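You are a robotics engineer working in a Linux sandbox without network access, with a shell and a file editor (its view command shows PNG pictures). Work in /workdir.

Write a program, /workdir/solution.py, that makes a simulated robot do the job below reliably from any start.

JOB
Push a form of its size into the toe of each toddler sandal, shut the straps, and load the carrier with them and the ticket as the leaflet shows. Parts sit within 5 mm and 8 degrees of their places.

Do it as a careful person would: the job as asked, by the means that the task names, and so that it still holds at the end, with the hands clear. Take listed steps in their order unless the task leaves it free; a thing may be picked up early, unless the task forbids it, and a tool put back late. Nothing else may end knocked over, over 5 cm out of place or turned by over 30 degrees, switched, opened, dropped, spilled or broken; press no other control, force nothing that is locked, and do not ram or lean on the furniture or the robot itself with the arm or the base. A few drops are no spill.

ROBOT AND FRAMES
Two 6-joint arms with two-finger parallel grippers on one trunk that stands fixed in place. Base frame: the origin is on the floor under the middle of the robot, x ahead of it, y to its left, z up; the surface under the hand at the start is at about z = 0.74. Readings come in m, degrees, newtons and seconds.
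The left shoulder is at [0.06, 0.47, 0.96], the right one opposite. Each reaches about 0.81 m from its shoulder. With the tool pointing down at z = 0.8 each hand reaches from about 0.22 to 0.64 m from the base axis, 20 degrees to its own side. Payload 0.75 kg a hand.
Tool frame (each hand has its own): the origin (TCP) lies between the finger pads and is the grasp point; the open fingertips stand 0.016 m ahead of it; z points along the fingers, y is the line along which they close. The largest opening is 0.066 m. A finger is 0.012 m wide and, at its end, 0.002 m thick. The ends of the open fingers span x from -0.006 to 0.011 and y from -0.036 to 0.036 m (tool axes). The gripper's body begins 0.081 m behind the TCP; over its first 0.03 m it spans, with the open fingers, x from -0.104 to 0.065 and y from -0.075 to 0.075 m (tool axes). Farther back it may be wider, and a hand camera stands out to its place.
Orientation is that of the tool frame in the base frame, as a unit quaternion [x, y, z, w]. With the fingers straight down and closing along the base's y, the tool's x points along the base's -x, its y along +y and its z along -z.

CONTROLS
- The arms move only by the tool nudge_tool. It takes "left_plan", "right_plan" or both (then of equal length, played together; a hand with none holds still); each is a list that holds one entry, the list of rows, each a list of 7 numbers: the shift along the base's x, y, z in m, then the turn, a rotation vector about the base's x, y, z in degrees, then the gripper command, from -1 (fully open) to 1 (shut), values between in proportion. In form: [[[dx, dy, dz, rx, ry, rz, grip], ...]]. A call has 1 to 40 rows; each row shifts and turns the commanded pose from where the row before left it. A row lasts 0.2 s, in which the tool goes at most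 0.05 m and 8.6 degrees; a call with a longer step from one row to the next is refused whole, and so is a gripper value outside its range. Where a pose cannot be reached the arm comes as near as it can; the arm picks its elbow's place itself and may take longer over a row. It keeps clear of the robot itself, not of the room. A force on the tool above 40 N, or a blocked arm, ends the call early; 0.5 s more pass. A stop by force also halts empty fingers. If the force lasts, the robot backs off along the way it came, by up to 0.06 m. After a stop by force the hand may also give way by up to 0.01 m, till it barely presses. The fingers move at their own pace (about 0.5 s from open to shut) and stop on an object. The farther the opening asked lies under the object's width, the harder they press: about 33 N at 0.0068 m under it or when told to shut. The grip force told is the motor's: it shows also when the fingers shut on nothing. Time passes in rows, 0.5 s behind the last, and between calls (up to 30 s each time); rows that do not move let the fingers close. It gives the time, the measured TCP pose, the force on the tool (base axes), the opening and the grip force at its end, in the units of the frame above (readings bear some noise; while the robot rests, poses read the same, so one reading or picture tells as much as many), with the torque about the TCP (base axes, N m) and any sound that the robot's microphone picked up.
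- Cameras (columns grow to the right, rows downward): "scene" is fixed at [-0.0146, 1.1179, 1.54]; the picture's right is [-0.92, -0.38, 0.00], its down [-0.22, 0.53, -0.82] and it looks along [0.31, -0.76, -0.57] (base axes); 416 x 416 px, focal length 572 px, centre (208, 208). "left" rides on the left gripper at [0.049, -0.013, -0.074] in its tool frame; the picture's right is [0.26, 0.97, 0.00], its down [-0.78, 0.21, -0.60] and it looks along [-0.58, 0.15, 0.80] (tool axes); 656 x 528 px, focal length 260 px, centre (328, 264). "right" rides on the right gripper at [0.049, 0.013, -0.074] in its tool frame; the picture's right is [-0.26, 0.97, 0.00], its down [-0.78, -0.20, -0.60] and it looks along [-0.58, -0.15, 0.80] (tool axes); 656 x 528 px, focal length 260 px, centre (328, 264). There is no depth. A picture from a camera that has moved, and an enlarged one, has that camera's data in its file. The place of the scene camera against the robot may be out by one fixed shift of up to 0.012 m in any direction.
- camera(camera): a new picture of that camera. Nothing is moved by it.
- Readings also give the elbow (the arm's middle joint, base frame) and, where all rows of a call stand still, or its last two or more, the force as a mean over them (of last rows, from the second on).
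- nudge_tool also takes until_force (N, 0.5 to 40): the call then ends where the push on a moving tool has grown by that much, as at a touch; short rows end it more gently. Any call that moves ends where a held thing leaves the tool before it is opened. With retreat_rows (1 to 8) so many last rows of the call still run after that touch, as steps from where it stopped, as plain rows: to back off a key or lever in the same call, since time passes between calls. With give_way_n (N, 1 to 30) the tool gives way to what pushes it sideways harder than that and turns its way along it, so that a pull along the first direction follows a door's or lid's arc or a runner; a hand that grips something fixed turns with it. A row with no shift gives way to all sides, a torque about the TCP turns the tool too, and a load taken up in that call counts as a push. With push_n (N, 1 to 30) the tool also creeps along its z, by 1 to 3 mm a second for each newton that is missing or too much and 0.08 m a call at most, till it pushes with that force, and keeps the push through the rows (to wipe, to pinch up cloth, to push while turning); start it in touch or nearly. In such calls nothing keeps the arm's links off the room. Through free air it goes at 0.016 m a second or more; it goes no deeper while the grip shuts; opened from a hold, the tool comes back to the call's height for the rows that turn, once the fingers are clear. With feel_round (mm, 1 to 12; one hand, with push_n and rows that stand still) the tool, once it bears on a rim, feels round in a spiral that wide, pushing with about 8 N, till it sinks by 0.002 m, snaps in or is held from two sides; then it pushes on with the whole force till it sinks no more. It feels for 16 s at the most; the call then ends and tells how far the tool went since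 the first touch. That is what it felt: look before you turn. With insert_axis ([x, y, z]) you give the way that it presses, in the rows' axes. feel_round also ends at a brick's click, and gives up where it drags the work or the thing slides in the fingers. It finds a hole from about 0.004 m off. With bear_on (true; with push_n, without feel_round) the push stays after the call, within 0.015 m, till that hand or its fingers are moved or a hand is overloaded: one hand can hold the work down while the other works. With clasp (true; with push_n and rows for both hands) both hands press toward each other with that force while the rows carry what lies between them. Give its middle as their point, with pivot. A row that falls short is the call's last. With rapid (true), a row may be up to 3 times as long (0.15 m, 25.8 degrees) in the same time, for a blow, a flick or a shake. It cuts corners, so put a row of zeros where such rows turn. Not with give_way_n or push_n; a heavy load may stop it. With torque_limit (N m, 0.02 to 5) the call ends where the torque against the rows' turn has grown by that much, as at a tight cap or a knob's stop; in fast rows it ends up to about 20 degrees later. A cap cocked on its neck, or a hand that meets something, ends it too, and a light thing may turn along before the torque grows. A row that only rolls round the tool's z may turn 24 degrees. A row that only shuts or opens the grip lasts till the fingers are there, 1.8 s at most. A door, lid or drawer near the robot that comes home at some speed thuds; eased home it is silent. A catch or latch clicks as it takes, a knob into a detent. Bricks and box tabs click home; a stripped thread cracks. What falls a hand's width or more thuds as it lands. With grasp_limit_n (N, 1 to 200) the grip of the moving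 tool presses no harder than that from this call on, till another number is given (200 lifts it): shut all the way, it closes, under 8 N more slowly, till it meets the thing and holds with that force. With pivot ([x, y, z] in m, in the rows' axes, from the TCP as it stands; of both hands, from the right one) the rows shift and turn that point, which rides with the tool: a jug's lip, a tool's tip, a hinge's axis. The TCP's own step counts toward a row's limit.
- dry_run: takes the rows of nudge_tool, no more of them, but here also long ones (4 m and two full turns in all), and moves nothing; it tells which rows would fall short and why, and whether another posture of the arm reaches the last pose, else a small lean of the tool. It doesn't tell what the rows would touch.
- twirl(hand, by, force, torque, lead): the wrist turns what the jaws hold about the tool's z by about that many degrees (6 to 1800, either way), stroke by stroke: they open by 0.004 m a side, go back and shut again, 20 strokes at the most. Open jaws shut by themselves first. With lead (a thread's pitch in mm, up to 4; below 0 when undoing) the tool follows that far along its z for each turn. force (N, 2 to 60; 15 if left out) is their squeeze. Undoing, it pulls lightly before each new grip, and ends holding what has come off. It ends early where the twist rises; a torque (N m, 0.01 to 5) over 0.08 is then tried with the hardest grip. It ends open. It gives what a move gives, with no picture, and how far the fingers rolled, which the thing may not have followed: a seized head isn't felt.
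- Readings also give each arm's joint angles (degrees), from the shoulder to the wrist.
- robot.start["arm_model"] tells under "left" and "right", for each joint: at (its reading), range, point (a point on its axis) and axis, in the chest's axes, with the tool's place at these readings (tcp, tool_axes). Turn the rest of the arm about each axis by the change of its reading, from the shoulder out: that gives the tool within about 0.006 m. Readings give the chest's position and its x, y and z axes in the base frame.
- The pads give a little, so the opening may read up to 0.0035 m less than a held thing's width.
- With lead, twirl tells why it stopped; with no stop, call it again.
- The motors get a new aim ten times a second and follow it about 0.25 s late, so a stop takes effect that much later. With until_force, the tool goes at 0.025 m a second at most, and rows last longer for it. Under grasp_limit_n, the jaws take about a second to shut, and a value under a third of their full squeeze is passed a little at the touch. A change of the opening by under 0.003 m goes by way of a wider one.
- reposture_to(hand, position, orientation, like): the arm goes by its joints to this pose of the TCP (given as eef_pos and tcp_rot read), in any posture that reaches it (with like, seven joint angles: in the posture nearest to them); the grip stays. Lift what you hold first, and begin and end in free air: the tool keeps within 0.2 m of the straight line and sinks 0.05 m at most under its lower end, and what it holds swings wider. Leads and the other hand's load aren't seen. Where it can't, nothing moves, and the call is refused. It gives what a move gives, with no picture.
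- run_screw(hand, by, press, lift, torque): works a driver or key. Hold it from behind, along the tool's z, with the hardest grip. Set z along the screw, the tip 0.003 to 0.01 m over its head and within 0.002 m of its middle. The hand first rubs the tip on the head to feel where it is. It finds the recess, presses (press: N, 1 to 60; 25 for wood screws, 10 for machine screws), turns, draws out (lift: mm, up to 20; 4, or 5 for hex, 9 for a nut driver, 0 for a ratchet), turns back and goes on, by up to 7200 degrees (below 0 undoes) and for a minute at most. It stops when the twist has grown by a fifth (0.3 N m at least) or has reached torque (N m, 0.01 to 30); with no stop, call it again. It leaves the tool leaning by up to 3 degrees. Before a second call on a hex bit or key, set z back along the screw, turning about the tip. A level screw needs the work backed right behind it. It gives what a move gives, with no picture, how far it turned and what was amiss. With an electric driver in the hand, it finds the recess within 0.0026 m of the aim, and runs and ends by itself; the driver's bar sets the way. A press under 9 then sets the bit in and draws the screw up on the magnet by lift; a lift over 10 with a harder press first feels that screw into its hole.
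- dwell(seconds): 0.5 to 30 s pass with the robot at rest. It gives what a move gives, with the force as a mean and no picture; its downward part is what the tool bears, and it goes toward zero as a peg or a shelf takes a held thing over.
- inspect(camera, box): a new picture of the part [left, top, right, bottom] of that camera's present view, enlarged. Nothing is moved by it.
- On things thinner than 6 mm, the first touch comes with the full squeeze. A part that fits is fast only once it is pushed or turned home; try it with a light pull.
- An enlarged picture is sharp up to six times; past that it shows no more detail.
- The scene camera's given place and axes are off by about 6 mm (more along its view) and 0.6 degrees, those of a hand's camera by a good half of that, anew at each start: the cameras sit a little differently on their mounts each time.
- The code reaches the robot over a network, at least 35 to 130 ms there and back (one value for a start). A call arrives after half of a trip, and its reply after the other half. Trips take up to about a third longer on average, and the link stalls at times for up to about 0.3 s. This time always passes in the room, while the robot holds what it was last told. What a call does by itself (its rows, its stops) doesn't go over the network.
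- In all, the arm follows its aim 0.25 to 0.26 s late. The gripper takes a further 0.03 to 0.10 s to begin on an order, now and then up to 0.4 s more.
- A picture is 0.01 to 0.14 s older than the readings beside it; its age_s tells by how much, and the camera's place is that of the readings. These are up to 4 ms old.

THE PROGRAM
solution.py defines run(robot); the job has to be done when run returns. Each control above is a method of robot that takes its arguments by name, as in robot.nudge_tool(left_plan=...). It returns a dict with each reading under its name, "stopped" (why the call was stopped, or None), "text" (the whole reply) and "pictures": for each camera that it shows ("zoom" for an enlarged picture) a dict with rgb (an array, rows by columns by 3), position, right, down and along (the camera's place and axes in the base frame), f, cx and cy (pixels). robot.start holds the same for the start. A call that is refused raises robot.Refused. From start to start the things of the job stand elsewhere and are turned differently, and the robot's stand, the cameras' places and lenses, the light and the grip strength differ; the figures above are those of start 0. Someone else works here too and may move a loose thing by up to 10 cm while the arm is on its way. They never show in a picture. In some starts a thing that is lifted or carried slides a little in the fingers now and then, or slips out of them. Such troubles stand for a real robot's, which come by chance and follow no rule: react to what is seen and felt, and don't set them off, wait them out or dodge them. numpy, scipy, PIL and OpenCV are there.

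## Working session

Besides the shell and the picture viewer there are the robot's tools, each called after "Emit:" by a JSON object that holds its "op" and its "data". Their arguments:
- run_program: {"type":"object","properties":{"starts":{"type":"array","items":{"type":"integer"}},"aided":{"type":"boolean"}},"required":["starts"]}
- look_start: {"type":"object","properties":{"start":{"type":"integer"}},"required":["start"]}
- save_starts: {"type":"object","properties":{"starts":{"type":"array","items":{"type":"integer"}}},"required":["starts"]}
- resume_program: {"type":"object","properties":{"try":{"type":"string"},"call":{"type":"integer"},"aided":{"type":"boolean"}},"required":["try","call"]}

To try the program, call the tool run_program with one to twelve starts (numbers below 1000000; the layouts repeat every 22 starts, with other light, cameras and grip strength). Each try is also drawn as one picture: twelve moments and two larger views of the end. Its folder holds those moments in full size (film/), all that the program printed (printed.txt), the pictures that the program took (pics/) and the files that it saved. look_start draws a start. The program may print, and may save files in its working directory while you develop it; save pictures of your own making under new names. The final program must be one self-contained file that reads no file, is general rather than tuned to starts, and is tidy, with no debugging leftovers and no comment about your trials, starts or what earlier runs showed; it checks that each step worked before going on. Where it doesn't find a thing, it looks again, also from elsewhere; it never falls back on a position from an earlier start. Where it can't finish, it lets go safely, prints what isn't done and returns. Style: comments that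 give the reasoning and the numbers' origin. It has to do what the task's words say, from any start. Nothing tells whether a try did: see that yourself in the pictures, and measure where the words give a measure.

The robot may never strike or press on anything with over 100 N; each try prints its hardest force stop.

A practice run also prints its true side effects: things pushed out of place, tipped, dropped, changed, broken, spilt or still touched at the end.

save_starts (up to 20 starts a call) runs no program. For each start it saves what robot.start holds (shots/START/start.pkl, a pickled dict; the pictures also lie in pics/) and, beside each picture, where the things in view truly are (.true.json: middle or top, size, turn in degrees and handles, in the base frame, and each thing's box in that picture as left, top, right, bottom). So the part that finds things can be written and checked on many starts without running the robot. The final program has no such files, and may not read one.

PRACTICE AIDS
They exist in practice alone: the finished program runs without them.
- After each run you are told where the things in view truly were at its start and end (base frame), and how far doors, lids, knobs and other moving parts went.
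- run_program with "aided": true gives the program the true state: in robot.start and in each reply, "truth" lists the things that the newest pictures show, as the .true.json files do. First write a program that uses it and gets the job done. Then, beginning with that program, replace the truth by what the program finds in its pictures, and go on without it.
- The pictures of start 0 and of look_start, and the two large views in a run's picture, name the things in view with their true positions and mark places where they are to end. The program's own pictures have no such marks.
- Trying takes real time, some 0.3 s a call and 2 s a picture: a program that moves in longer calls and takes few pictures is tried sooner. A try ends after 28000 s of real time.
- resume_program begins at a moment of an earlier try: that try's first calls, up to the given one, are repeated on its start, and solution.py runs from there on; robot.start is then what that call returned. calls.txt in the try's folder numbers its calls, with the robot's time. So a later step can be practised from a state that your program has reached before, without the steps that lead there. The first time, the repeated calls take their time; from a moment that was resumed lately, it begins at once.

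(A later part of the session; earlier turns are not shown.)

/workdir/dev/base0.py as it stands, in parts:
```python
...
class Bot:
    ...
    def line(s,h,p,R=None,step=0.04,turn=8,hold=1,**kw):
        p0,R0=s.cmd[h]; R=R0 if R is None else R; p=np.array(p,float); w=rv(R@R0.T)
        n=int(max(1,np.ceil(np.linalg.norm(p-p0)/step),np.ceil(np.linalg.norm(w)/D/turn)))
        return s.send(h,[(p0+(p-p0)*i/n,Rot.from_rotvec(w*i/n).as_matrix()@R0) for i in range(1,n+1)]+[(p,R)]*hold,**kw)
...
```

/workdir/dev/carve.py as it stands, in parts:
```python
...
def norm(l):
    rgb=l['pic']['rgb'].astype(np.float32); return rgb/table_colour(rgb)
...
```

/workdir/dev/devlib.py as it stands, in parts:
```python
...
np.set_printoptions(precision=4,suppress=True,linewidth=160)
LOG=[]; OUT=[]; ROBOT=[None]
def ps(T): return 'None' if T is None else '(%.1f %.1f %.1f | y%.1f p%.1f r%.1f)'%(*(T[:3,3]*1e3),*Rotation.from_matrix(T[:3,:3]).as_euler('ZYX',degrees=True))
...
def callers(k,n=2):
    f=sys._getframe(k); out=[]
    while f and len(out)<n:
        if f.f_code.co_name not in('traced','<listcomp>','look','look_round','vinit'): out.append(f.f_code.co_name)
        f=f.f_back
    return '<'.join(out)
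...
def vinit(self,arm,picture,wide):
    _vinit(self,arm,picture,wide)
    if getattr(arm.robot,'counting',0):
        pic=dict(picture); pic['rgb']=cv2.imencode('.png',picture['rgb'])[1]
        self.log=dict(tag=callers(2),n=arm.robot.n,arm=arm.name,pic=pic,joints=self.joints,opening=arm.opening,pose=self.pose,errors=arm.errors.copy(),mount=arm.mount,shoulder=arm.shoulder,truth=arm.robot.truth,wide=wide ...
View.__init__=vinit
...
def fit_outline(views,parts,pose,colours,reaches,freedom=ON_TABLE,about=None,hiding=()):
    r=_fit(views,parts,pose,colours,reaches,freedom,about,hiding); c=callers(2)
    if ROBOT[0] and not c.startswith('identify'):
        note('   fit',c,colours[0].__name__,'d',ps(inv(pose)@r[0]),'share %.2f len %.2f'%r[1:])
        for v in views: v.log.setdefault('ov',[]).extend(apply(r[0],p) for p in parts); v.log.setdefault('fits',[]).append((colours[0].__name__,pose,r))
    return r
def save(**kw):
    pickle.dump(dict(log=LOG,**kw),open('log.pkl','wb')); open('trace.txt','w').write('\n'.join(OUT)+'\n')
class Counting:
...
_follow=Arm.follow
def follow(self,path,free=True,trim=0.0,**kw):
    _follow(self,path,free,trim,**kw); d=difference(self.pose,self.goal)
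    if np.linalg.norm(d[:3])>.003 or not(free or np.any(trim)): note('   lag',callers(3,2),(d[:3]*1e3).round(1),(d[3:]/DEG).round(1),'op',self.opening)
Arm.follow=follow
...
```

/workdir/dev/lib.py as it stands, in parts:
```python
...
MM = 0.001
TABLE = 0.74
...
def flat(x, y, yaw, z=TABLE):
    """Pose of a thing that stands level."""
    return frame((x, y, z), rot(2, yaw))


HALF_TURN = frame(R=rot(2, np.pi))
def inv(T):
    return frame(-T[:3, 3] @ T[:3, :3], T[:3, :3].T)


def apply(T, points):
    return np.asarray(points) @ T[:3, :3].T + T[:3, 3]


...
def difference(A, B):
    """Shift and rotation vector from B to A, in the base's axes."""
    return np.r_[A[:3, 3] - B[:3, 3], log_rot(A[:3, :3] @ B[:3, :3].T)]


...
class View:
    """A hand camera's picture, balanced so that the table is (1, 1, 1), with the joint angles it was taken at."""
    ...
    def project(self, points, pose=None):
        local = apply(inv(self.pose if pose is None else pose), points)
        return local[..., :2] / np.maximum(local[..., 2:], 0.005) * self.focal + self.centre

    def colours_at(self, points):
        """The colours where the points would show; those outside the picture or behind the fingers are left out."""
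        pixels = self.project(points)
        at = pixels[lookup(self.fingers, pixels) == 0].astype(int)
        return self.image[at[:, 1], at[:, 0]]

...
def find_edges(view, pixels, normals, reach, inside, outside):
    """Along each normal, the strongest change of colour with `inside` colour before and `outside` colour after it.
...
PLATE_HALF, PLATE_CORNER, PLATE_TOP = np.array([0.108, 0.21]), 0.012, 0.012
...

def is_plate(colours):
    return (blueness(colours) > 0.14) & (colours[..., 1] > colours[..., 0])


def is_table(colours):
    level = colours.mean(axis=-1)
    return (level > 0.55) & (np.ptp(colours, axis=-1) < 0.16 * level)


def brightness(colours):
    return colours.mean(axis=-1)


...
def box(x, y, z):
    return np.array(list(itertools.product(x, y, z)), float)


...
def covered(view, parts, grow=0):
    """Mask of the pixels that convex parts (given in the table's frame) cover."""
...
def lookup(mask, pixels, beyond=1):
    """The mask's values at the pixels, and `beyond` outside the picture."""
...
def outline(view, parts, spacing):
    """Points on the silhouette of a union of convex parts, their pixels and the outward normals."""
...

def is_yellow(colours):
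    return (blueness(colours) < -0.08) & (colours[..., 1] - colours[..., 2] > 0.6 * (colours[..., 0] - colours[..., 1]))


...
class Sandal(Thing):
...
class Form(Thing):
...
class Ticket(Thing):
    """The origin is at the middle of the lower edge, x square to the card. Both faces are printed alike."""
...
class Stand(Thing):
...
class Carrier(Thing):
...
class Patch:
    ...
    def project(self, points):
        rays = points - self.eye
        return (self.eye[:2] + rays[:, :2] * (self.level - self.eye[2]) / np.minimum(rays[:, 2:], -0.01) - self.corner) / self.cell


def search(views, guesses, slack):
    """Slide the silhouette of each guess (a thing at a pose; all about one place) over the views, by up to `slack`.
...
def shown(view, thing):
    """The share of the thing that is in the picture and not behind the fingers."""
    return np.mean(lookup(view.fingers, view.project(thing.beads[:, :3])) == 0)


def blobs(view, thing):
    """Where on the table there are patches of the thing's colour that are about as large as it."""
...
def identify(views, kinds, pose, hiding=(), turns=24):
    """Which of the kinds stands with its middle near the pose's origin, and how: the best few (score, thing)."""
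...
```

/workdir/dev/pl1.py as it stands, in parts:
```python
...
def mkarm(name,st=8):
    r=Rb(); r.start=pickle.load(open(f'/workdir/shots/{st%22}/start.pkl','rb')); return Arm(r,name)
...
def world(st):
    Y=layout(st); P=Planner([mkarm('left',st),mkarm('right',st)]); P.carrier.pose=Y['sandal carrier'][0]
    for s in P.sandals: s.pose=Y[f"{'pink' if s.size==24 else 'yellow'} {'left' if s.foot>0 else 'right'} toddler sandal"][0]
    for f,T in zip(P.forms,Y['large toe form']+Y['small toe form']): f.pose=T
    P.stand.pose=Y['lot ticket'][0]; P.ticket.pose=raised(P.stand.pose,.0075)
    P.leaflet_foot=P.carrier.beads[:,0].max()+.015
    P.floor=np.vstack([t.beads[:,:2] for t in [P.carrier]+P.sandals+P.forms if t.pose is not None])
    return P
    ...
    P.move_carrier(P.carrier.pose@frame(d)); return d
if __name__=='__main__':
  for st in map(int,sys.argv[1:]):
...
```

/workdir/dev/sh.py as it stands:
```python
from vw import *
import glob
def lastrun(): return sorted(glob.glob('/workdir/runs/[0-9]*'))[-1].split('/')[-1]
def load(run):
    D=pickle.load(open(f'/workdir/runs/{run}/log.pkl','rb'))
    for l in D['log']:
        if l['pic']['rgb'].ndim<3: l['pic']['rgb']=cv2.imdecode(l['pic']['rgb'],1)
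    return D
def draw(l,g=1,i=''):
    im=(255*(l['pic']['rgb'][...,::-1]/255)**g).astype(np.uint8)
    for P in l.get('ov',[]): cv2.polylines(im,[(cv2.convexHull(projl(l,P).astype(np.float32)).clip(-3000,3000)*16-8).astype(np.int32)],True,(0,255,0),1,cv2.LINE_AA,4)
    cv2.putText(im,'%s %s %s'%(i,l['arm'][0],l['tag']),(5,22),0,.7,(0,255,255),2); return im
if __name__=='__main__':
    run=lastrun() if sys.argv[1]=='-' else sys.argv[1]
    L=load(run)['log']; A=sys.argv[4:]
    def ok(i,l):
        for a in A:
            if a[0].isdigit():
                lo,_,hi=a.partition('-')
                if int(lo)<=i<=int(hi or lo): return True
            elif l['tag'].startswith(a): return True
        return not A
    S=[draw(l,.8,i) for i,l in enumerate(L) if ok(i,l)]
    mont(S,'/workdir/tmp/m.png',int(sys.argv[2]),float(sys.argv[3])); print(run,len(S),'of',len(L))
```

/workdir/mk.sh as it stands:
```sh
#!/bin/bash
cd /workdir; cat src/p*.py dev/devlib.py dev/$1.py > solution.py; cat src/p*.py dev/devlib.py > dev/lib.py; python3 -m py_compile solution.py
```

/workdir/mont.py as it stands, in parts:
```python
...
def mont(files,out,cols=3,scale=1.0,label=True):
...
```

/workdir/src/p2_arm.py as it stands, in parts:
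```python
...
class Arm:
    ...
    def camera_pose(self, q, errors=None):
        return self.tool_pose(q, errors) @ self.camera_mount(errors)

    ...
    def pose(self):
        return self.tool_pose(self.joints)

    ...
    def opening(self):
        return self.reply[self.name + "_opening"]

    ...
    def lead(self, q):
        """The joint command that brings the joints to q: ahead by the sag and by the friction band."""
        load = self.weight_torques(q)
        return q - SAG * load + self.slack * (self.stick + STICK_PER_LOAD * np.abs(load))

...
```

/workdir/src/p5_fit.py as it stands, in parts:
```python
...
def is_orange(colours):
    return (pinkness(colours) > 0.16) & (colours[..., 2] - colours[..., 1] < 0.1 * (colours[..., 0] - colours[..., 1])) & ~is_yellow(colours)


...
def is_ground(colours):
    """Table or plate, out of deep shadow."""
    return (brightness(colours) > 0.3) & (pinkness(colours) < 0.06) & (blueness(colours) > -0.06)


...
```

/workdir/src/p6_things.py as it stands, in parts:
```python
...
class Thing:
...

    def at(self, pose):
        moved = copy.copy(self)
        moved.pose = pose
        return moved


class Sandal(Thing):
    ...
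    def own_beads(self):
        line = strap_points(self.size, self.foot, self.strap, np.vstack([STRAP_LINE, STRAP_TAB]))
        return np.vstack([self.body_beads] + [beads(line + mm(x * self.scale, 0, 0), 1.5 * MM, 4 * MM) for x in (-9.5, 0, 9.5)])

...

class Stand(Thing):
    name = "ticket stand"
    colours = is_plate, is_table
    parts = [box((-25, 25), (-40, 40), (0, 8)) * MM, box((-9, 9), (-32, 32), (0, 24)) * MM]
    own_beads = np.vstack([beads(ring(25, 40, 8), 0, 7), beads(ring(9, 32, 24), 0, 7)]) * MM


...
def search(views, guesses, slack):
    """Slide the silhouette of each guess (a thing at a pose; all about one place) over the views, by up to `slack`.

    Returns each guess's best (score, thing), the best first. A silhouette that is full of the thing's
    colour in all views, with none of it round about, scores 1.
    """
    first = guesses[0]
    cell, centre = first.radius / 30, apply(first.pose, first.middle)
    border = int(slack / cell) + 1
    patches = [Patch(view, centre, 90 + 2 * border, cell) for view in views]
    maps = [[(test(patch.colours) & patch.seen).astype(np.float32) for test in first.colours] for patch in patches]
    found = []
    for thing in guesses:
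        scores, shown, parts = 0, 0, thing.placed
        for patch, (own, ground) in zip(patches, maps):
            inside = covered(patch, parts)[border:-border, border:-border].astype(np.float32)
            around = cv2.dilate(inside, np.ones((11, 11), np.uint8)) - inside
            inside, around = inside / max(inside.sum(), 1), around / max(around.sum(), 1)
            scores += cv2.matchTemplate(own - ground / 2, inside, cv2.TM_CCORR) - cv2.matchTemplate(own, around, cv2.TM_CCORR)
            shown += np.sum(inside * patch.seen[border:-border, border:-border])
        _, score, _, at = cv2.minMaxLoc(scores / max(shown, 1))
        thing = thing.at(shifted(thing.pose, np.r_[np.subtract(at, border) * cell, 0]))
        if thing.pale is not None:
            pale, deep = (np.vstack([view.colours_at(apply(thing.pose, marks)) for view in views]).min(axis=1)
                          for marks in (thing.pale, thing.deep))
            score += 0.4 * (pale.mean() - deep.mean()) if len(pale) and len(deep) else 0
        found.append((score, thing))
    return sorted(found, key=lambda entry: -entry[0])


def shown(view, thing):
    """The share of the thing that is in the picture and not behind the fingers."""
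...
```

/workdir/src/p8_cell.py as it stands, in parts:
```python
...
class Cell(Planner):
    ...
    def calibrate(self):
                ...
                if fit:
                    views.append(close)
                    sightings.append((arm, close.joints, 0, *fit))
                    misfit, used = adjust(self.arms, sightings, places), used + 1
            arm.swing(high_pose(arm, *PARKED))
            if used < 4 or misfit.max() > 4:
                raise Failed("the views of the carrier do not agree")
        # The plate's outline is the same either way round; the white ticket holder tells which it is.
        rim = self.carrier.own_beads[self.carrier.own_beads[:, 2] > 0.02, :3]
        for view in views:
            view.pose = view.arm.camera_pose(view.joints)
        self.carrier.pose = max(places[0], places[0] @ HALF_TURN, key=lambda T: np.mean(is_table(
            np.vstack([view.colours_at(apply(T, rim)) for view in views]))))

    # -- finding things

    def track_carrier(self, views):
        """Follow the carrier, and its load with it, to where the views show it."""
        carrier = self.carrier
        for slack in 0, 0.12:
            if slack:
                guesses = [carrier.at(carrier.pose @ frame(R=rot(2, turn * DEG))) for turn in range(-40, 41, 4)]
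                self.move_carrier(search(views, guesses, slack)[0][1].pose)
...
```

View /workdir/tmp/m.png

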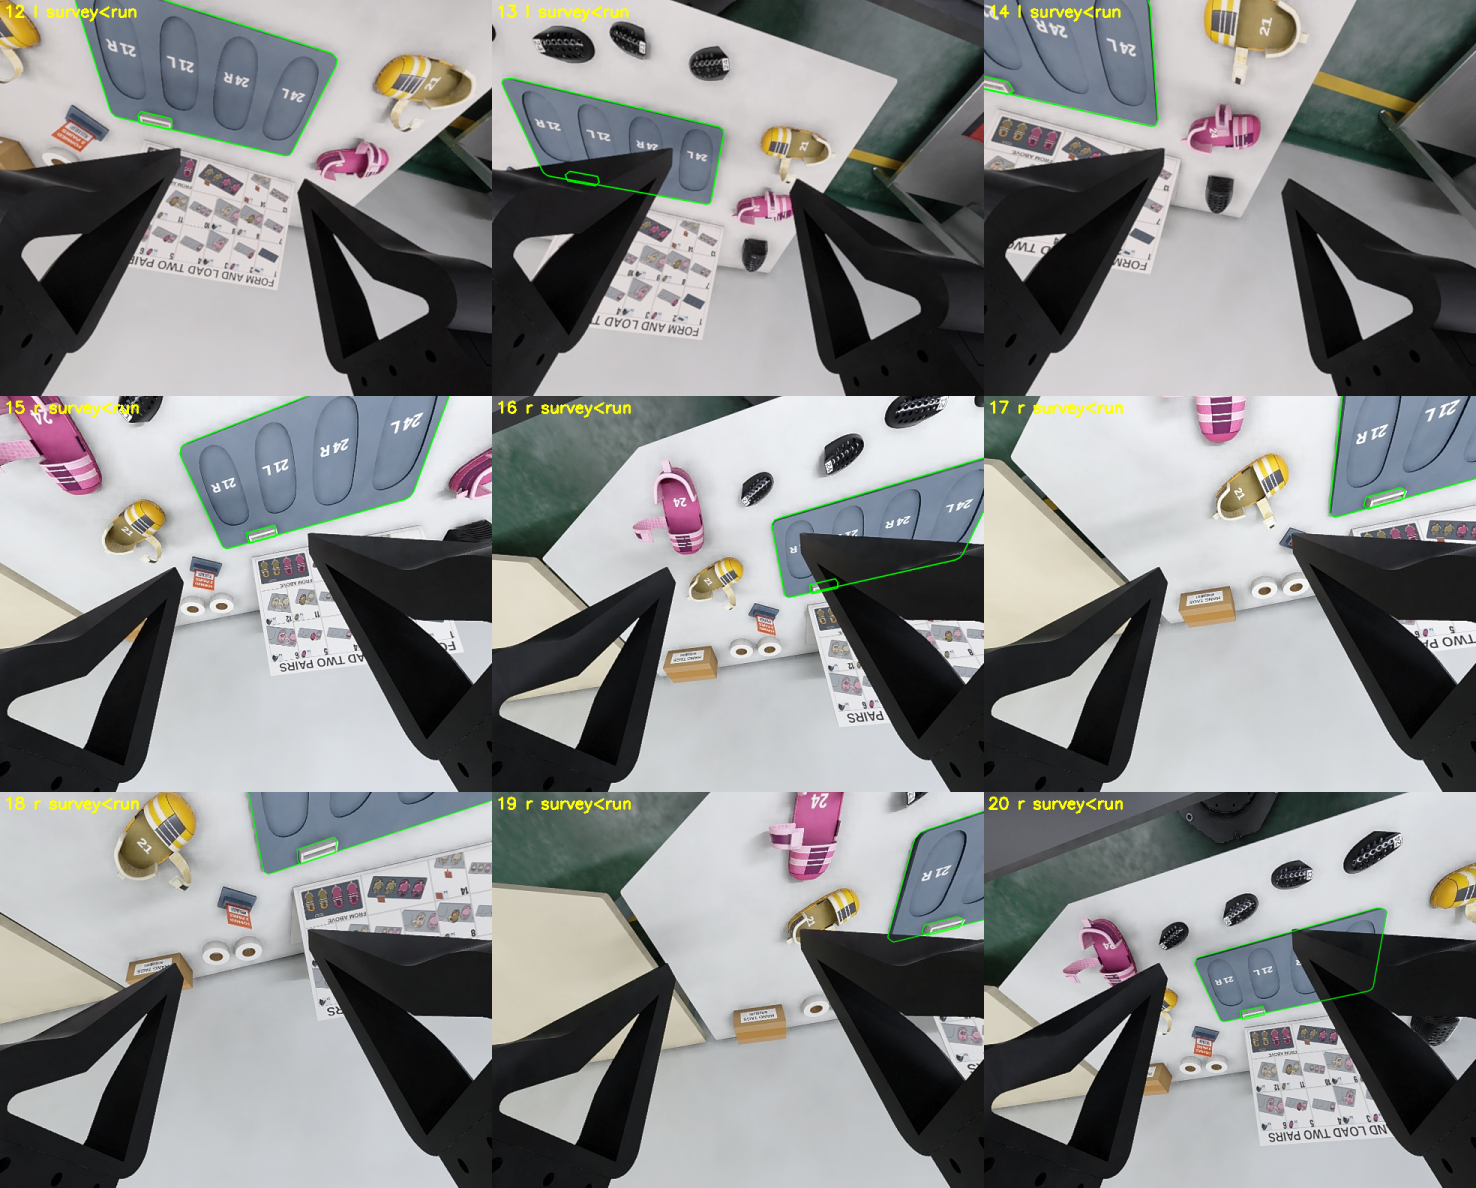

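```bash
cd /workdir/dev; python3 sh.py 022_start8 3 .9 24 25 38
```

```text
022_start8 3 of 51
```

View /workdir/tmp/m.png

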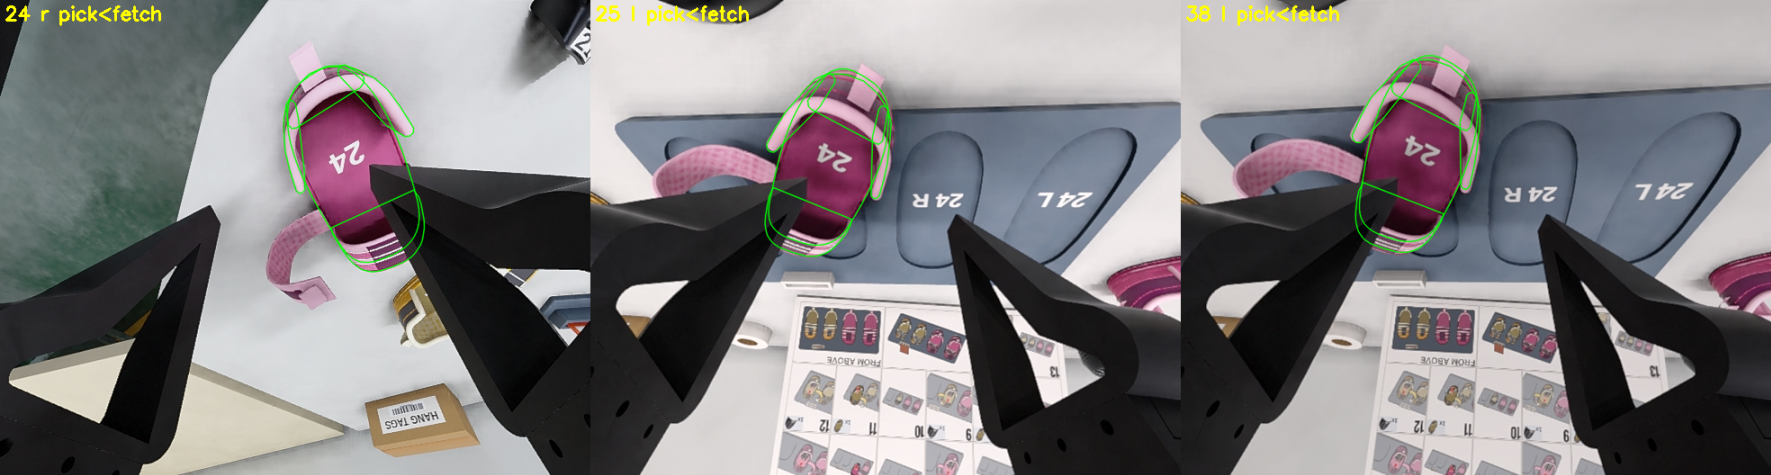

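```bash
cd /workdir/dev; cat > off.py <<'EOF'
from sh import *
from pl1 import world,mkarm,layout
def views_of(run,idx=None):
    D=pickle.load(open(f'/workdir/runs/{run}/log.pkl','rb')); st=int(run.split('start')[1]); A={n:mkarm(n,st) for n in('left','right')}; V={}
    for i,l in enumerate(D['log']):
        if idx is not None and i not in idx: continue
        l['pic']['rgb']=cv2.imdecode(l['pic']['rgb'],1)
        a=A[l['arm']]; a.mount=l['mount']; a.shoulder=l['shoulder']; a.errors=l['errors']; a.whites=[l['white']]; a.reply={l['arm']+'_opening':l['opening']}
        v=View(a,l['pic'],False); v.log=l; V[i]=v
    return D,V
def thing_of(name,parts0):
    for t in [Sandal(24,1),Sandal(24,-1),Sandal(21,1),Sandal(21,-1),Form(24),Form(21),Ticket(),Stand(),Carrier()]:
        if t.parts[0].shape==parts0.shape and np.allclose(t.parts[0],parts0,atol=1e-5): return t
def edges_img(v,th,pose,reach=4,hiding=(),size=600,crop=True):
    placed=[apply(pose,p) for p in th.parts]; pixel=np.linalg.norm(v.pose[:3,3]-pose[:3,3])/v.focal
    pts,px,nm=outline(v,placed,max(2*MM/pixel,2)); seen=lookup(v.fingers|covered(v,hiding,grow=int(v.focal/100)),px)==0; px,nm=px[seen],nm[seen]
    off,found=find_edges(v,px,nm,max(reach*MM/pixel,1.5),*th.colours)
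    lo,hi=px.min(0)-15,px.max(0)+15; k=size/(hi-lo).max(); M=np.array([[k,0,-k*lo[0]+k/2-.5],[0,k,-k*lo[1]+k/2-.5]])
    im=cv2.warpAffine((255*(v.log['pic']['rgb'][...,::-1]/255)**.7).astype(np.uint8),M,(size,size),flags=cv2.INTER_CUBIC)
    for p,n,o,f in zip(px,nm,off,found):
        q=((p-lo)*k).astype(int).tolist(); cv2.circle(im,q,2,(0,255,0) if f and abs(o)*pixel<2.5*np.hypot(.4*MM,.4*pixel) else (0,0,255) if f else (255,128,0),-1)
        if f: cv2.line(im,q,((p+o*n-lo)*k).astype(int).tolist(),(0,255,255),1)
    return im
def true_of(v,word): return [t for t in v.log['truth'] or [] if word in t['name']]
if __name__=='__main__':
    run=lastrun() if sys.argv[1]=='-' else sys.argv[1]; idx=[int(a.split(':')[0]) for a in sys.argv[2:]]; D,V=views_of(run,idx); S=[]
    for a,i in zip(sys.argv[2:],idx):
        v=V[i]; k=int(a.split(':')[1]) if ':' in a else -1; name,p0,r=v.log['fits'][k][:3]
        n={'is_pink':5,'is_yellow':5,'is_plate':2}.get(name,1); start=sum({'is_pink':5,'is_yellow':5,'is_plate':2}.get(f[0],1) for f in v.log['fits'][:k])
        th=thing_of(name,apply(inv(r[0]),v.log['ov'][start])); S.append(edges_img(v,th,r[0],hiding=v.log['fits'][k][3] if len(v.log['fits'][k])>3 else ()))
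        print(i,th.name,ps(p0),ps(r[0]),r[1:])
    mont(S,'/workdir/tmp/m.png',3,1)
EOF
sed -i "s/append((colours\[0\].__name__,pose,r))/append((colours[0].__name__,pose,r,hiding))/" devlib.py; python3 off.py 022_start8 24 25 38
```

```text
24 sandal 24 L (365.5 -358.9 740.0 | y-12.2 p0.0 r0.0) (365.4 -357.9 740.0 | y-11.9 p-0.0 r-0.0) (np.float64(0.7832699619771863), np.float64(0.526))
25 sandal 24 L (465.8 -25.4 752.0 | y-30.0 p0.0 r0.0) (469.1 -27.8 752.0 | y-28.7 p-0.0 r0.0) (np.float64(0.43722943722943725), np.float64(0.462))
38 sandal 24 L (470.1 -27.0 750.0 | y-31.4 p-0.0 r-0.0) (469.6 -27.3 750.0 | y-28.2 p-0.0 r0.0) (np.float64(0.3413654618473896), np.float64(0.498))
```

View /workdir/tmp/m.png

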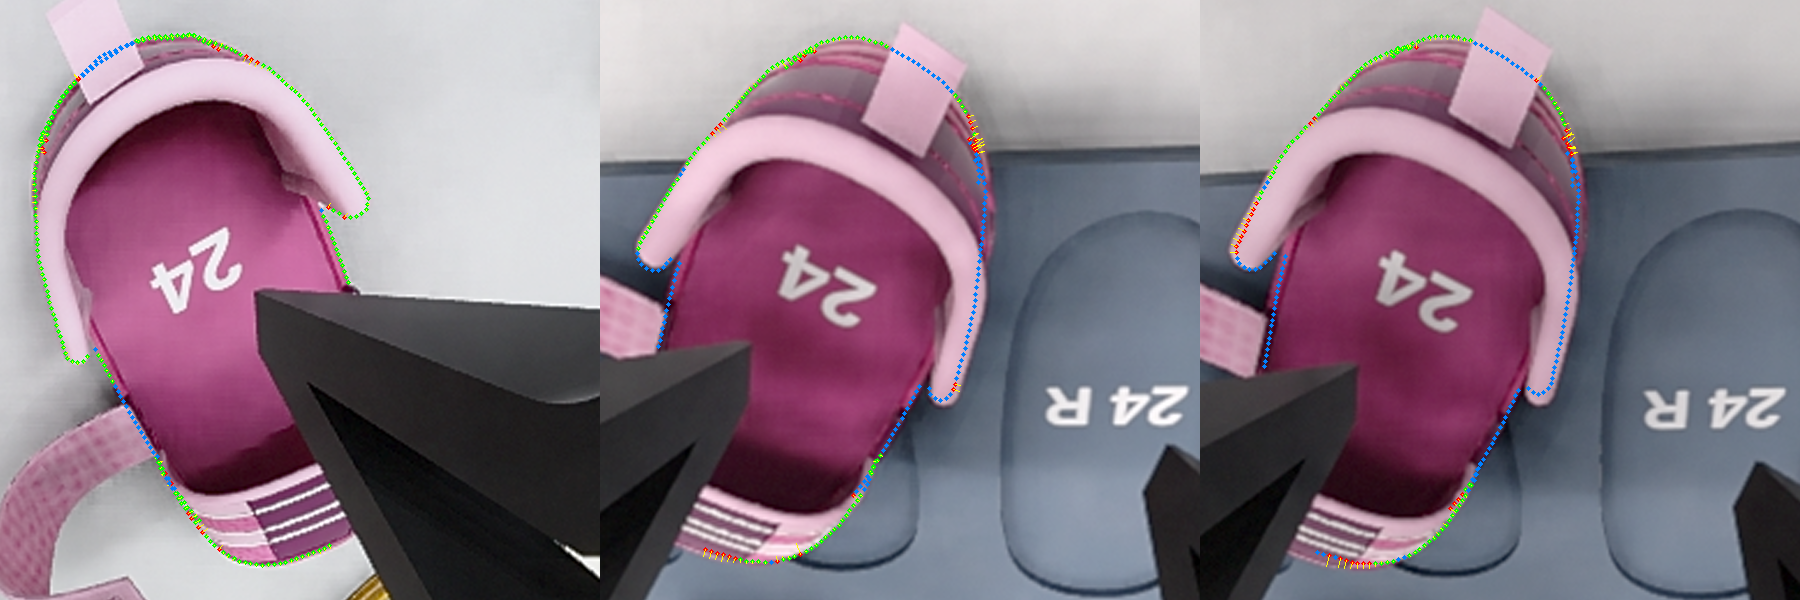

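```bash
cd /workdir; python3 - <<'EOF'
p='/workdir/src/p5_fit.py'; s=open(p).read()
s=s.replace('''    """Table or plate, out of deep shadow."""
    return (brightness(colours) > 0.3) &''','''    """Table or plate, also in shadow."""
    return (brightness(colours) > 0.1) &''')
open(p,'w').write(s)
EOF
./mk.sh e12; cd dev; cat > d2.py <<'EOF'
from off import *
D,V=views_of(sys.argv[1],range(12,24)); P=world(int(sys.argv[1].split('start')[1])%22); V=list(V.values()); tk=Ticket()
print(ps(P.ticket.pose))
S=[]
for v in V:
    B=list(blobs(v,tk)); print([b.round(3) for b in B], round(shown(v,P.ticket),2))
    if shown(v,P.ticket)>.5:
        c=v.project(apply(P.ticket.pose,tk.middle)).astype(int); x0,y0=np.clip(c-40,0,[576,448]); im=v.log['pic']['rgb'][y0:y0+80,x0:x0+80,::-1]
        m=is_orange(v.image[y0:y0+80,x0:x0+80]); m2=is_plate(v.image[y0:y0+80,x0:x0+80])
        S.append(cv2.resize(np.vstack([im,np.dstack([m2*255,m*0,m*255]).astype(np.uint8)]),None,fx=3,fy=3,interpolation=0))
mont(S,'/workdir/tmp/m.png',7,1)
print([(round(s,2),ps(t.pose)) for s,t in identify(V,[tk],flat(*P.ticket.pose[:2,3],0,TABLE+tk.rest))])
print(search([v for v in V if shown(v,P.ticket)>.9][:3],[P.ticket],0)[0][0])
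EOF
python3 d2.py 022_start8
```

```text
(689.0 -251.0 747.5 | y-35.0 p0.0 r0.0)
[array([ 0.7  , -0.265])] 1.0
[] 0.0
[] 0.0
[array([ 0.7  , -0.257])] 1.0
[array([ 0.701, -0.252])] 1.0
[] 0.0
[array([ 0.696, -0.253])] 1.0
[] 0.0
[array([ 0.706, -0.258])] 1.0
[array([ 0.692, -0.221])] 0.19
[] 0.0
[] 0.0
[(np.float64(0.81), '(687.5 -249.9 747.5 | y143.8 p0.0 r0.0)'), (np.float64(0.81), '(687.5 -249.9 747.5 | y-36.2 p-0.0 r-0.0)')]
0.49569761753082275
```

View /workdir/tmp/m.png

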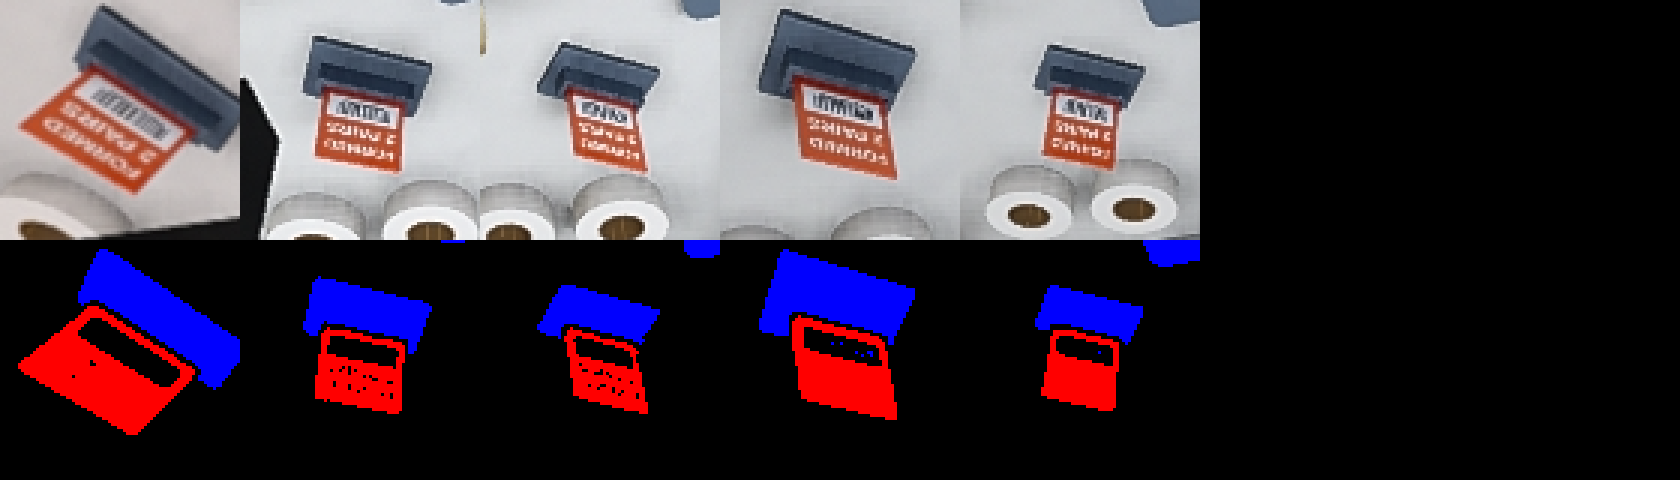

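```bash
cd /workdir; python3 - <<'EOF'
p='/workdir/src/p6_things.py'; s=open(p).read()
old=s[s.index('        if thing.pale is not None:'):s.index('    return sorted(found, key=lambda entry: -entry[0])\n\n\ndef shown')]
s=s.replace(old,'''        found.append((score + thing.evidence(views), thing))
''')
s=s.replace('''    def at(self, pose):
''','''    def colours_in(self, views, points):
        return np.vstack([view.colours_at(apply(self.pose, points)) for view in views])

    def evidence(self, views):
        """What speaks for this pose besides the silhouette."""
        if self.pale is None:
            return 0
        pale, deep = (self.colours_in(views, points).min(axis=1) for points in (self.pale, self.deep))
        return 0.4 * (pale.mean() - deep.mean()) if len(pale) and len(deep) else 0

    def at(self, pose):
''')
s=s.replace('''

class Stand(Thing):''','''
    def evidence(self, views):
        """The blue stand shows under it."""
        colours = self.colours_in(views, box((-20, 0, 20), (-35, 35), [0]) * MM)
        return 0.6 * is_plate(colours).mean() - 0.2 if len(colours) else 0


class Stand(Thing):''')
open(p,'w').write(s)
p='/workdir/src/p8_cell.py'; s=open(p).read()
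old=s[s.index('        rim = self.carrier.own_beads'):s.index('    # -- finding things')]
s=s.replace(old,'''        rim = self.carrier.own_beads[self.carrier.own_beads[:, 2] > PLATE_TOP + MM, :3]
        for view in views:
            view.pose = view.arm.camera_pose(view.joints)
        self.carrier.pose = max(places[0], places[0] @ HALF_TURN,
                                key=lambda T: is_table(self.carrier.at(T).colours_in(views, rim)).mean())

''')
open(p,'w').write(s)
p='/workdir/dev/devlib.py'; s=open(p).read()
s=s.replace("    _follow(self,path,free,trim,**kw); d=difference(self.pose,self.goal)\n","""    q0=self.joints.copy(); _follow(self,path,free,trim,**kw); d=difference(self.pose,self.goal)
    LAGS.append(dict(n=self.robot.n,arm=self.name,tag=callers(3,2),q0=q0,path=np.array(path),q=self.joints.copy(),slack=self.slack.copy(),free=free,trim=trim,d=d,stick=self.stick.copy(),op=self.opening,grip=self.grip,lead=self.lead(self.wanted)+trim,command=self.command))
""").replace("LOG=[]; OUT=[]","LOG=[]; LAGS=[]; OUT=[]").replace("dict(log=LOG,**kw)","dict(log=LOG,lags=LAGS,**kw)")
open(p,'w').write(s)
EOF
./mk.sh e12; cd dev; python3 d2.py 022_start8 | tail -2
```

```text
[(np.float64(1.11), '(687.5 -249.9 747.5 | y143.8 p0.0 r0.0)'), (np.float64(1.11), '(687.5 -249.9 747.5 | y-36.2 p-0.0 r-0.0)')]
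0.8623642841974895
```

Emit:
{"op": "run_program", "data": {"starts": [8,6], "aided": true}}

```text
start 8: the program ran to its end; ended at 755 s after 294 calls; force stops 0; side effects: none; picture: runs/023_start8/film.png
truly, at the start (base frame, m): sandal carrier middle [0.529, 0.026, 0.754], turned -88.0 degrees; pink left toddler sandal middle [0.36, -0.358, 0.77], turned -102.0 degrees; large toe form middle [0.312, 0.182, 0.757], turned -159.0 degrees; pink right toddler sandal middle [0.604, 0.385, 0.77], turned 19.0 degrees; large toe form middle [0.344, -0.052, 0.757], turned 15.0 degrees; yellow left toddler sandal middle [0.529, -0.352, 0.767], turned 17.0 degrees; small toe form middle [0.311, 0.048, 0.756], turned 176.0 degrees; yellow right toddler sandal middle [0.408, 0.395, 0.767], turned -174.0 degrees; small toe form middle [0.359, -0.205, 0.756], turned 21.0 degrees; lot ticket middle [0.689, -0.251, 0.785], turned -125.0 degrees; pink left toddler sandal strap middle [0.362, -0.424, 0.797], turned to 95.1 degrees (shut 0.0, open 125.0); yellow left toddler sandal strap middle [0.58, -0.322, 0.791], turned to 95.0 degrees (shut 0.0, open 125.0); yellow right toddler sandal strap middle [0.465, 0.387, 0.79], turned to 95.1 degrees (shut 0.0, open 125.0)
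truly, at the end (base frame, m): sandal carrier middle [0.532, 0.023, 0.754], turned -89.0 degrees; pink left toddler sandal middle [0.509, 0.179, 0.78], turned -91.0 degrees; large toe form middle [0.312, 0.182, 0.757], turned -159.0 degrees; pink right toddler sandal middle [0.604, 0.385, 0.77], turned 19.0 degrees; large toe form middle [0.344, -0.052, 0.757], turned 15.0 degrees; yellow left toddler sandal middle [0.529, -0.352, 0.767], turned 17.0 degrees; small toe form middle [0.311, 0.048, 0.756], turned 176.0 degrees; yellow right toddler sandal middle [0.408, 0.395, 0.767], turned -174.0 degrees; small toe form middle [0.359, -0.205, 0.756], turned 21.0 degrees; lot ticket middle [0.689, -0.251, 0.785], turned -125.0 degrees; yellow left toddler sandal strap middle [0.58, -0.322, 0.791], turned to 95.0 degrees (shut 0.0, open 125.0); yellow right toddler sandal strap middle [0.465, 0.387, 0.79], turned to 95.1 degrees (shut 0.0, open 125.0); pink right toddler sandal strap middle [0.539, 0.378, 0.796], turned to 95.1 degrees (shut 0.0, open 125.0)
truly, parts that move: pink left toddler sandal strap turns from 0 (shut) to 125 (open) degrees: 95.1 at the start, 95.1 to 99.2 on the way, 99.1 at the end; yellow left toddler sandal strap turns from 0 (shut) to 125 (open) degrees: 95 at the start, 95 to 95 on the way, 95 at the end; yellow right toddler sandal strap turns from 0 (shut) to 125 (open) degrees: 95.1 at the start, 95.1 to 95.1 on the way, 95.1 at the end; pink right toddler sandal strap turns from 0 (shut) to 125 (open) degrees: 95.1 at the start, 95.1 to 95.1 on the way, 95.1 at the end
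the sandal 24 L does not go into its pocket; looking again
the sandal 24 L does not go into its pocket; looking again
FAILED Failed('giving up')
calls 294 pics 55 cpu 41

start 6: the program ran to its end; ended at 580 s after 212 calls; force stops 0; side effects: none; picture: runs/023_start6/film.png
truly, at the start (base frame, m): sandal carrier middle [0.531, -0.095, 0.754], turned -88.0 degrees; pink left toddler sandal middle [0.321, -0.478, 0.77], turned 19.0 degrees; large toe form middle [0.337, 0.14, 0.757], turned 180.0 degrees; pink right toddler sandal middle [0.577, 0.229, 0.77], turned -84.0 degrees; large toe form middle [0.327, -0.126, 0.757], turned 30.0 degrees; yellow left toddler sandal middle [0.509, -0.411, 0.767], turned 8.0 degrees; small toe form middle [0.327, 0.007, 0.756], turned 102.0 degrees; yellow right toddler sandal middle [0.376, 0.281, 0.767], turned -28.0 degrees; lot ticket middle [0.616, -0.46, 0.785], turned -54.0 degrees; yellow left toddler sandal strap middle [0.563, -0.389, 0.791], turned to 95.1 degrees (shut 0.0, open 125.0); pink left toddler sandal strap middle [0.376, -0.442, 0.797], turned to 95.1 degrees (shut 0.0, open 125.0); ticket stand middle [0.616, -0.46, 0.752], turned -54.0 degrees; yellow right toddler sandal strap middle [0.333, 0.32, 0.79], turned to 95.1 degrees (shut 0.0, open 125.0); pink right toddler sandal strap middle [0.585, 0.294, 0.796], turned to 95.1 degrees (shut 0.0, open 125.0); roll of size stickers middle [0.83, -0.455, 0.753], turned -90.0 degrees; roll of size stickers middle [0.845, -0.36, 0.753], turned -90.0 degrees
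truly, at the end (base frame, m): sandal carrier middle [0.531, -0.095, 0.754], turned -87.0 degrees; pink left toddler sandal middle [0.505, 0.06, 0.78], turned -93.0 degrees; large toe form middle [0.337, 0.14, 0.757], turned 180.0 degrees; pink right toddler sandal middle [0.577, 0.229, 0.77], turned -84.0 degrees; large toe form middle [0.327, -0.126, 0.757], turned 30.0 degrees; yellow left toddler sandal middle [0.509, -0.411, 0.767], turned 8.0 degrees; small toe form middle [0.327, 0.007, 0.756], turned 102.0 degrees; yellow right toddler sandal middle [0.376, 0.281, 0.767], turned -28.0 degrees; small toe form middle [0.349, -0.291, 0.756], turned -139.0 degrees; lot ticket middle [0.616, -0.46, 0.785], turned -54.0 degrees; yellow left toddler sandal strap middle [0.563, -0.389, 0.791], turned to 95.1 degrees (shut 0.0, open 125.0); yellow right toddler sandal strap middle [0.333, 0.32, 0.79], turned to 95.1 degrees (shut 0.0, open 125.0); ticket stand middle [0.616, -0.46, 0.752], turned -54.0 degrees
truly, parts that move: yellow left toddler sandal strap turns from 0 (shut) to 125 (open) degrees: 95.1 at the start, 95.1 to 95.1 on the way, 95.1 at the end; pink left toddler sandal strap turns from 0 (shut) to 125 (open) degrees: 95.1 at the start, 95.1 to 100.2 on the way, 100.2 at the end; yellow right toddler sandal strap turns from 0 (shut) to 125 (open) degrees: 95.1 at the start, 95.1 to 95.1 on the way, 95.1 at the end; pink right toddler sandal strap turns from 0 (shut) to 125 (open) degrees: 95.1 at the start, 95.1 to 95.1 on the way, 95.1 at the end
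the sandal 24 L is not where it was; looking again
the sandal 24 L does not go into its pocket; looking again
FAILED Failed('giving up')
calls 212 pics 44 cpu 36
```

```bash
cd /workdir; grep -v "track_carrier" runs/023_start8/trace.txt | sed -n 12,75p; echo; grep -v "track_carrier\|grip" runs/023_start6/trace.txt | sed -n 12,60p; cd dev; python3 sh.py 023_start8 4 .7 20-31
```

```text
  51/ 17 form 21 (357.5 -203.9 740.0 | y112.4 p0.0 r0.0)
  51/ 17 CHECKPOINT 51 seat
  51/ 17 seat sandal 24 L
  51/ 17 pick right sandal 24 L (-49.7 -29.9 44.7 | y165.2 p0.0 r180.0)
  53/ 18    fit sight<pick is_pink d (-0.3 0.1 0.0 | y0.2 p-0.0 r-0.0) share 0.82 len 0.53
  62/ 18    grip 0.0038
  63/ 18    grip 0.0038
  63/ 18 put_down right (465.8 -25.4 752.0 | y-30.0 p0.0 r0.0)
  65/ 18    grip 0.0038
  69/ 18    lag put_down<fetch [-1.4 -1.9  2.4] [-0.3  0.2 -0.3] op 0.0038
  71/ 18 pick left sandal 24 L (-50.9 29.6 44.6 | y-165.2 p10.0 r180.0)
  76/ 19    fit sight<pick is_pink d (1.2 -1.7 0.0 | y0.3 p-0.0 r-0.0) share 0.60 len 0.47
  80/ 19    grip 0.0046
  81/ 19    grip 0.0046
  81/ 19 put_down left (512.1 182.6 747.0 | y1.5 p0.0 r0.0)
  82/ 19    grip 0.0046
  85/ 19    lag put_down<seat [-1.5  0.8  1.8] [-0.2  0.  -0.1] op 0.0046
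  93/ 20    lag examine<seat [-0.2 -0.6 -6.9] [0.3 0.2 0.1] op 0.0661
  94/ 21    fit sight<examine is_pink d (-1.6 -1.8 3.6 | y-3.0 p-1.1 r-0.8) share 0.69 len 1.23
  94/ 21    off (-2.2 -1.8 3.6 | y-2.8 p-1.1 r-0.8)
  94/ 21   is_seated sandal 24 L -> False
  94/ 21 pick left sandal 24 L (-50.9 29.6 44.6 | y-165.2 p10.0 r180.0)
  96/ 22    fit sight<pick is_pink d (-0.7 0.7 0.0 | y0.8 p-0.0 r-0.0) share 0.66 len 0.48
 104/ 22    grip 0.0044
 105/ 22    grip 0.0044
 105/ 22 put_down left (512.7 182.6 747.0 | y1.2 p0.0 r-0.0)
 106/ 22    grip 0.0044
 114/ 22    lag put_down<seat [-0.4  0.5  3.7] [-0.2 -0.   0.3] op 0.0044
 123/ 24    fit sight<examine is_pink d (-0.9 -3.2 3.9 | y-3.7 p-0.9 r-1.8) share 0.70 len 1.23
 123/ 24    off (-0.2 -3.2 3.9 | y-3.8 p-0.9 r-1.8)
 123/ 24   is_seated sandal 24 L -> False
 123/ 24 pick left sandal 24 L (-50.9 29.6 44.6 | y-165.2 p10.0 r180.0)
 126/ 25    fit sight<pick is_pink d (-1.1 1.0 0.0 | y0.6 p-0.0 r-0.0) share 0.64 len 0.48
 134/ 25    grip 0.0044
 135/ 25    grip 0.0044
 135/ 25 put_down left (512.0 182.6 747.0 | y1.4 p0.0 r-0.0)
 136/ 25    grip 0.0044
 144/ 25    lag put_down<seat [ 1.  -0.7  4.6] [-0.4 -0.5 -0.1] op 0.0044
 153/ 27    fit sight<examine is_pink d (0.7 -4.5 4.1 | y-3.8 p-0.7 r-1.2) share 0.65 len 1.24
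 153/ 27    off (0.1 -4.3 4.1 | y-3.7 p-0.7 r-1.2)
 153/ 27   is_seated sandal 24 L -> False
 153/ 27 pick left sandal 24 L (-50.9 29.6 44.6 | y-165.2 p10.0 r180.0)
 155/ 28    fit sight<pick is_pink d (-0.9 0.9 0.0 | y0.6 p-0.0 r-0.0) share 0.56 len 0.48
 164/ 28    grip 0.0045
 165/ 28    grip 0.0041
 165/ 28 put_down left (512.7 182.4 747.0 | y1.2 p0.0 r-0.0)
 166/ 28    grip 0.004
 168/ 28    lag put_down<seat [1.7 0.2 4.5] [-0.2 -0.4 -0.1] op 0.0041
 177/ 30    fit sight<examine is_pink d (2.6 -3.8 3.9 | y-2.7 p-0.9 r-1.9) share 0.68 len 1.22
 177/ 30    off (2.3 -3.5 3.9 | y-2.7 p-0.9 r-1.9)
 177/ 30   is_seated sandal 24 L -> False
 177/ 30 recover
 177/ 30 survey
 192/ 36 seat sandal 24 L
 192/ 36 pick left sandal 24 L (-50.9 29.6 44.6 | y-165.2 p10.0 r180.0)
 196/ 37    fit sight<pick is_pink d (-0.3 1.3 0.0 | y1.0 p-0.0 r-0.0) share 0.47 len 0.48
 200/ 37    grip 0.0045
 201/ 37    grip 0.0044
 201/ 37 put_down left (512.8 182.3 747.0 | y1.4 p0.0 r-0.0)
 202/ 37    grip 0.0044
 206/ 37    lag put_down<seat [1.6 0.1 4.7] [-0.1 -0.4 -0.2] op 0.0044
 215/ 39    fit sight<examine is_pink d (1.3 -4.2 3.6 | y-3.4 p-0.8 r-1.3) share 0.66 len 1.21
 215/ 39    off (-1.0 -3.1 3.6 | y-3.0 p-0.8 r-1.3)
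 215/ 39   is_seated sandal 24 L -> False

  52/ 17 form 24 (328.0 -121.5 740.0 | y118.5 p0.0 r0.0)
  52/ 17 form 24 (335.9 145.3 740.0 | y-90.5 p0.0 r-0.0)
  52/ 17 form 21 (326.9 11.8 740.0 | y-167.4 p0.0 r-0.0)
  52/ 17 form 21 (351.0 -284.9 740.0 | y-47.8 p0.0 r0.0)
  52/ 17 CHECKPOINT 52 seat
  52/ 17 seat sandal 24 L
  52/ 17 pick right sandal 24 L (-50.9 -29.6 44.6 | y165.2 p10.0 r-180.0)
  54/ 18    fit sight<pick is_pink d (0.0 0.0 0.0 | y0.0 p0.0 r0.0) share 0.00 len 0.00
  54/ 18 recover
  54/ 18 survey
  70/ 24 seat sandal 24 L
  70/ 24 pick right sandal 24 L (-50.9 -29.6 44.6 | y165.2 p10.0 r-180.0)
  73/ 25    fit sight<pick is_pink d (-0.4 -0.9 0.0 | y-0.2 p-0.0 r0.0) share 0.48 len 0.48
  85/ 25 put_down right (490.9 0.0 752.0 | y0.0 p0.0 r0.0)
  90/ 25    lag put_down<fetch [-0.7 -0.7  1.5] [-0.1  0.1 -0.1] op 0.0042
  92/ 25 pick left sandal 24 L (-50.9 29.6 44.6 | y-165.2 p10.0 r180.0)
  97/ 26    fit sight<pick is_pink d (-1.9 3.1 0.0 | y3.8 p-0.0 r0.0) share 0.73 len 0.50
 105/ 26    lag pick<fetch [ 0.6  1.7 -4.5] [ 0.2  0.3 -0.1] op 0.0045
 105/ 26 put_down left (512.7 68.1 747.0 | y2.9 p0.0 r0.0)
 110/ 26    lag put_down<seat [-0.3  0.9  2.6] [0.1 0.  0.2] op 0.0045
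 118/ 28    fit sight<examine is_pink d (-1.1 -3.4 4.5 | y-3.0 p-1.1 r-3.6) share 0.69 len 1.31
 118/ 28    off (-1.3 -3.4 4.5 | y-3.1 p-1.1 r-3.6)
 118/ 28   is_seated sandal 24 L -> False
 118/ 28 pick left sandal 24 L (-50.9 29.6 44.6 | y-165.2 p10.0 r180.0)
 120/ 29    fit sight<pick is_pink d (-0.7 0.4 0.0 | y0.6 p0.0 r-0.0) share 0.79 len 0.49
 127/ 29 put_down left (512.9 68.1 747.0 | y3.0 p0.0 r0.0)
 136/ 29    lag put_down<seat [-1.9  1.2  3.5] [-0.  -0.2 -0.1] op 0.0045
 144/ 31    fit sight<examine is_pink d (-2.9 -3.9 4.4 | y-5.1 p-1.3 r-3.7) share 0.69 len 1.33
 144/ 31    off (-3.1 -4.0 4.4 | y-5.1 p-1.3 r-3.7)
 144/ 31   is_seated sandal 24 L -> False
 144/ 31 pick left sandal 24 L (-50.9 29.6 44.6 | y-165.2 p10.0 r180.0)
 146/ 32    fit sight<pick is_pink d (-0.4 0.2 0.0 | y0.7 p0.0 r0.0) share 0.79 len 0.49
 150/ 32    lag move<pick [ 3.9 -2.7  3.4] [-0.5 -0.5 -0.3] op 0.0262
 156/ 32 put_down left (513.0 68.1 747.0 | y3.0 p0.0 r0.0)
 160/ 32    lag put_down<seat [-0.4  0.2  2.8] [-0.1 -0.1  0.2] op 0.0044
 168/ 34    fit sight<examine is_pink d (-0.3 -2.5 4.5 | y-2.3 p-1.1 r-2.9) share 0.66 len 1.31
 168/ 34    off (0.8 -2.6 4.5 | y-2.4 p-1.1 r-2.9)
 168/ 34   is_seated sandal 24 L -> False
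 168/ 34 pick left sandal 24 L (-50.9 29.6 44.6 | y-165.2 p10.0 r180.0)
 169/ 34    lag pick<fetch [ 0.5 -1.7  2.8] [0.1 0.  0.1] op 0.0658
 170/ 35    fit sight<pick is_pink d (-0.7 0.8 0.0 | y0.5 p0.0 r-0.0) share 0.81 len 0.48
 180/ 35 put_down left (512.0 68.2 747.0 | y3.1 p0.0 r0.0)
 189/ 35    lag put_down<seat [ 1.4 -1.   4.3] [-0.  -0.2 -0.1] op 0.0044
 197/ 37    fit sight<examine is_pink d (-0.4 -4.1 4.6 | y-5.2 p-1.3 r-3.5) share 0.70 len 1.32
 197/ 37    off (-0.8 -4.0 4.6 | y-5.1 p-1.3 r-3.5)
 197/ 37   is_seated sandal 24 L -> False
 197/ 37 recover
 197/ 37 survey
 198/ 37    lag survey<recover [-0.  -1.1  3.7] [-0.3 -0.5 -0.1] op 0.0663
023_start8 12 of 55
```

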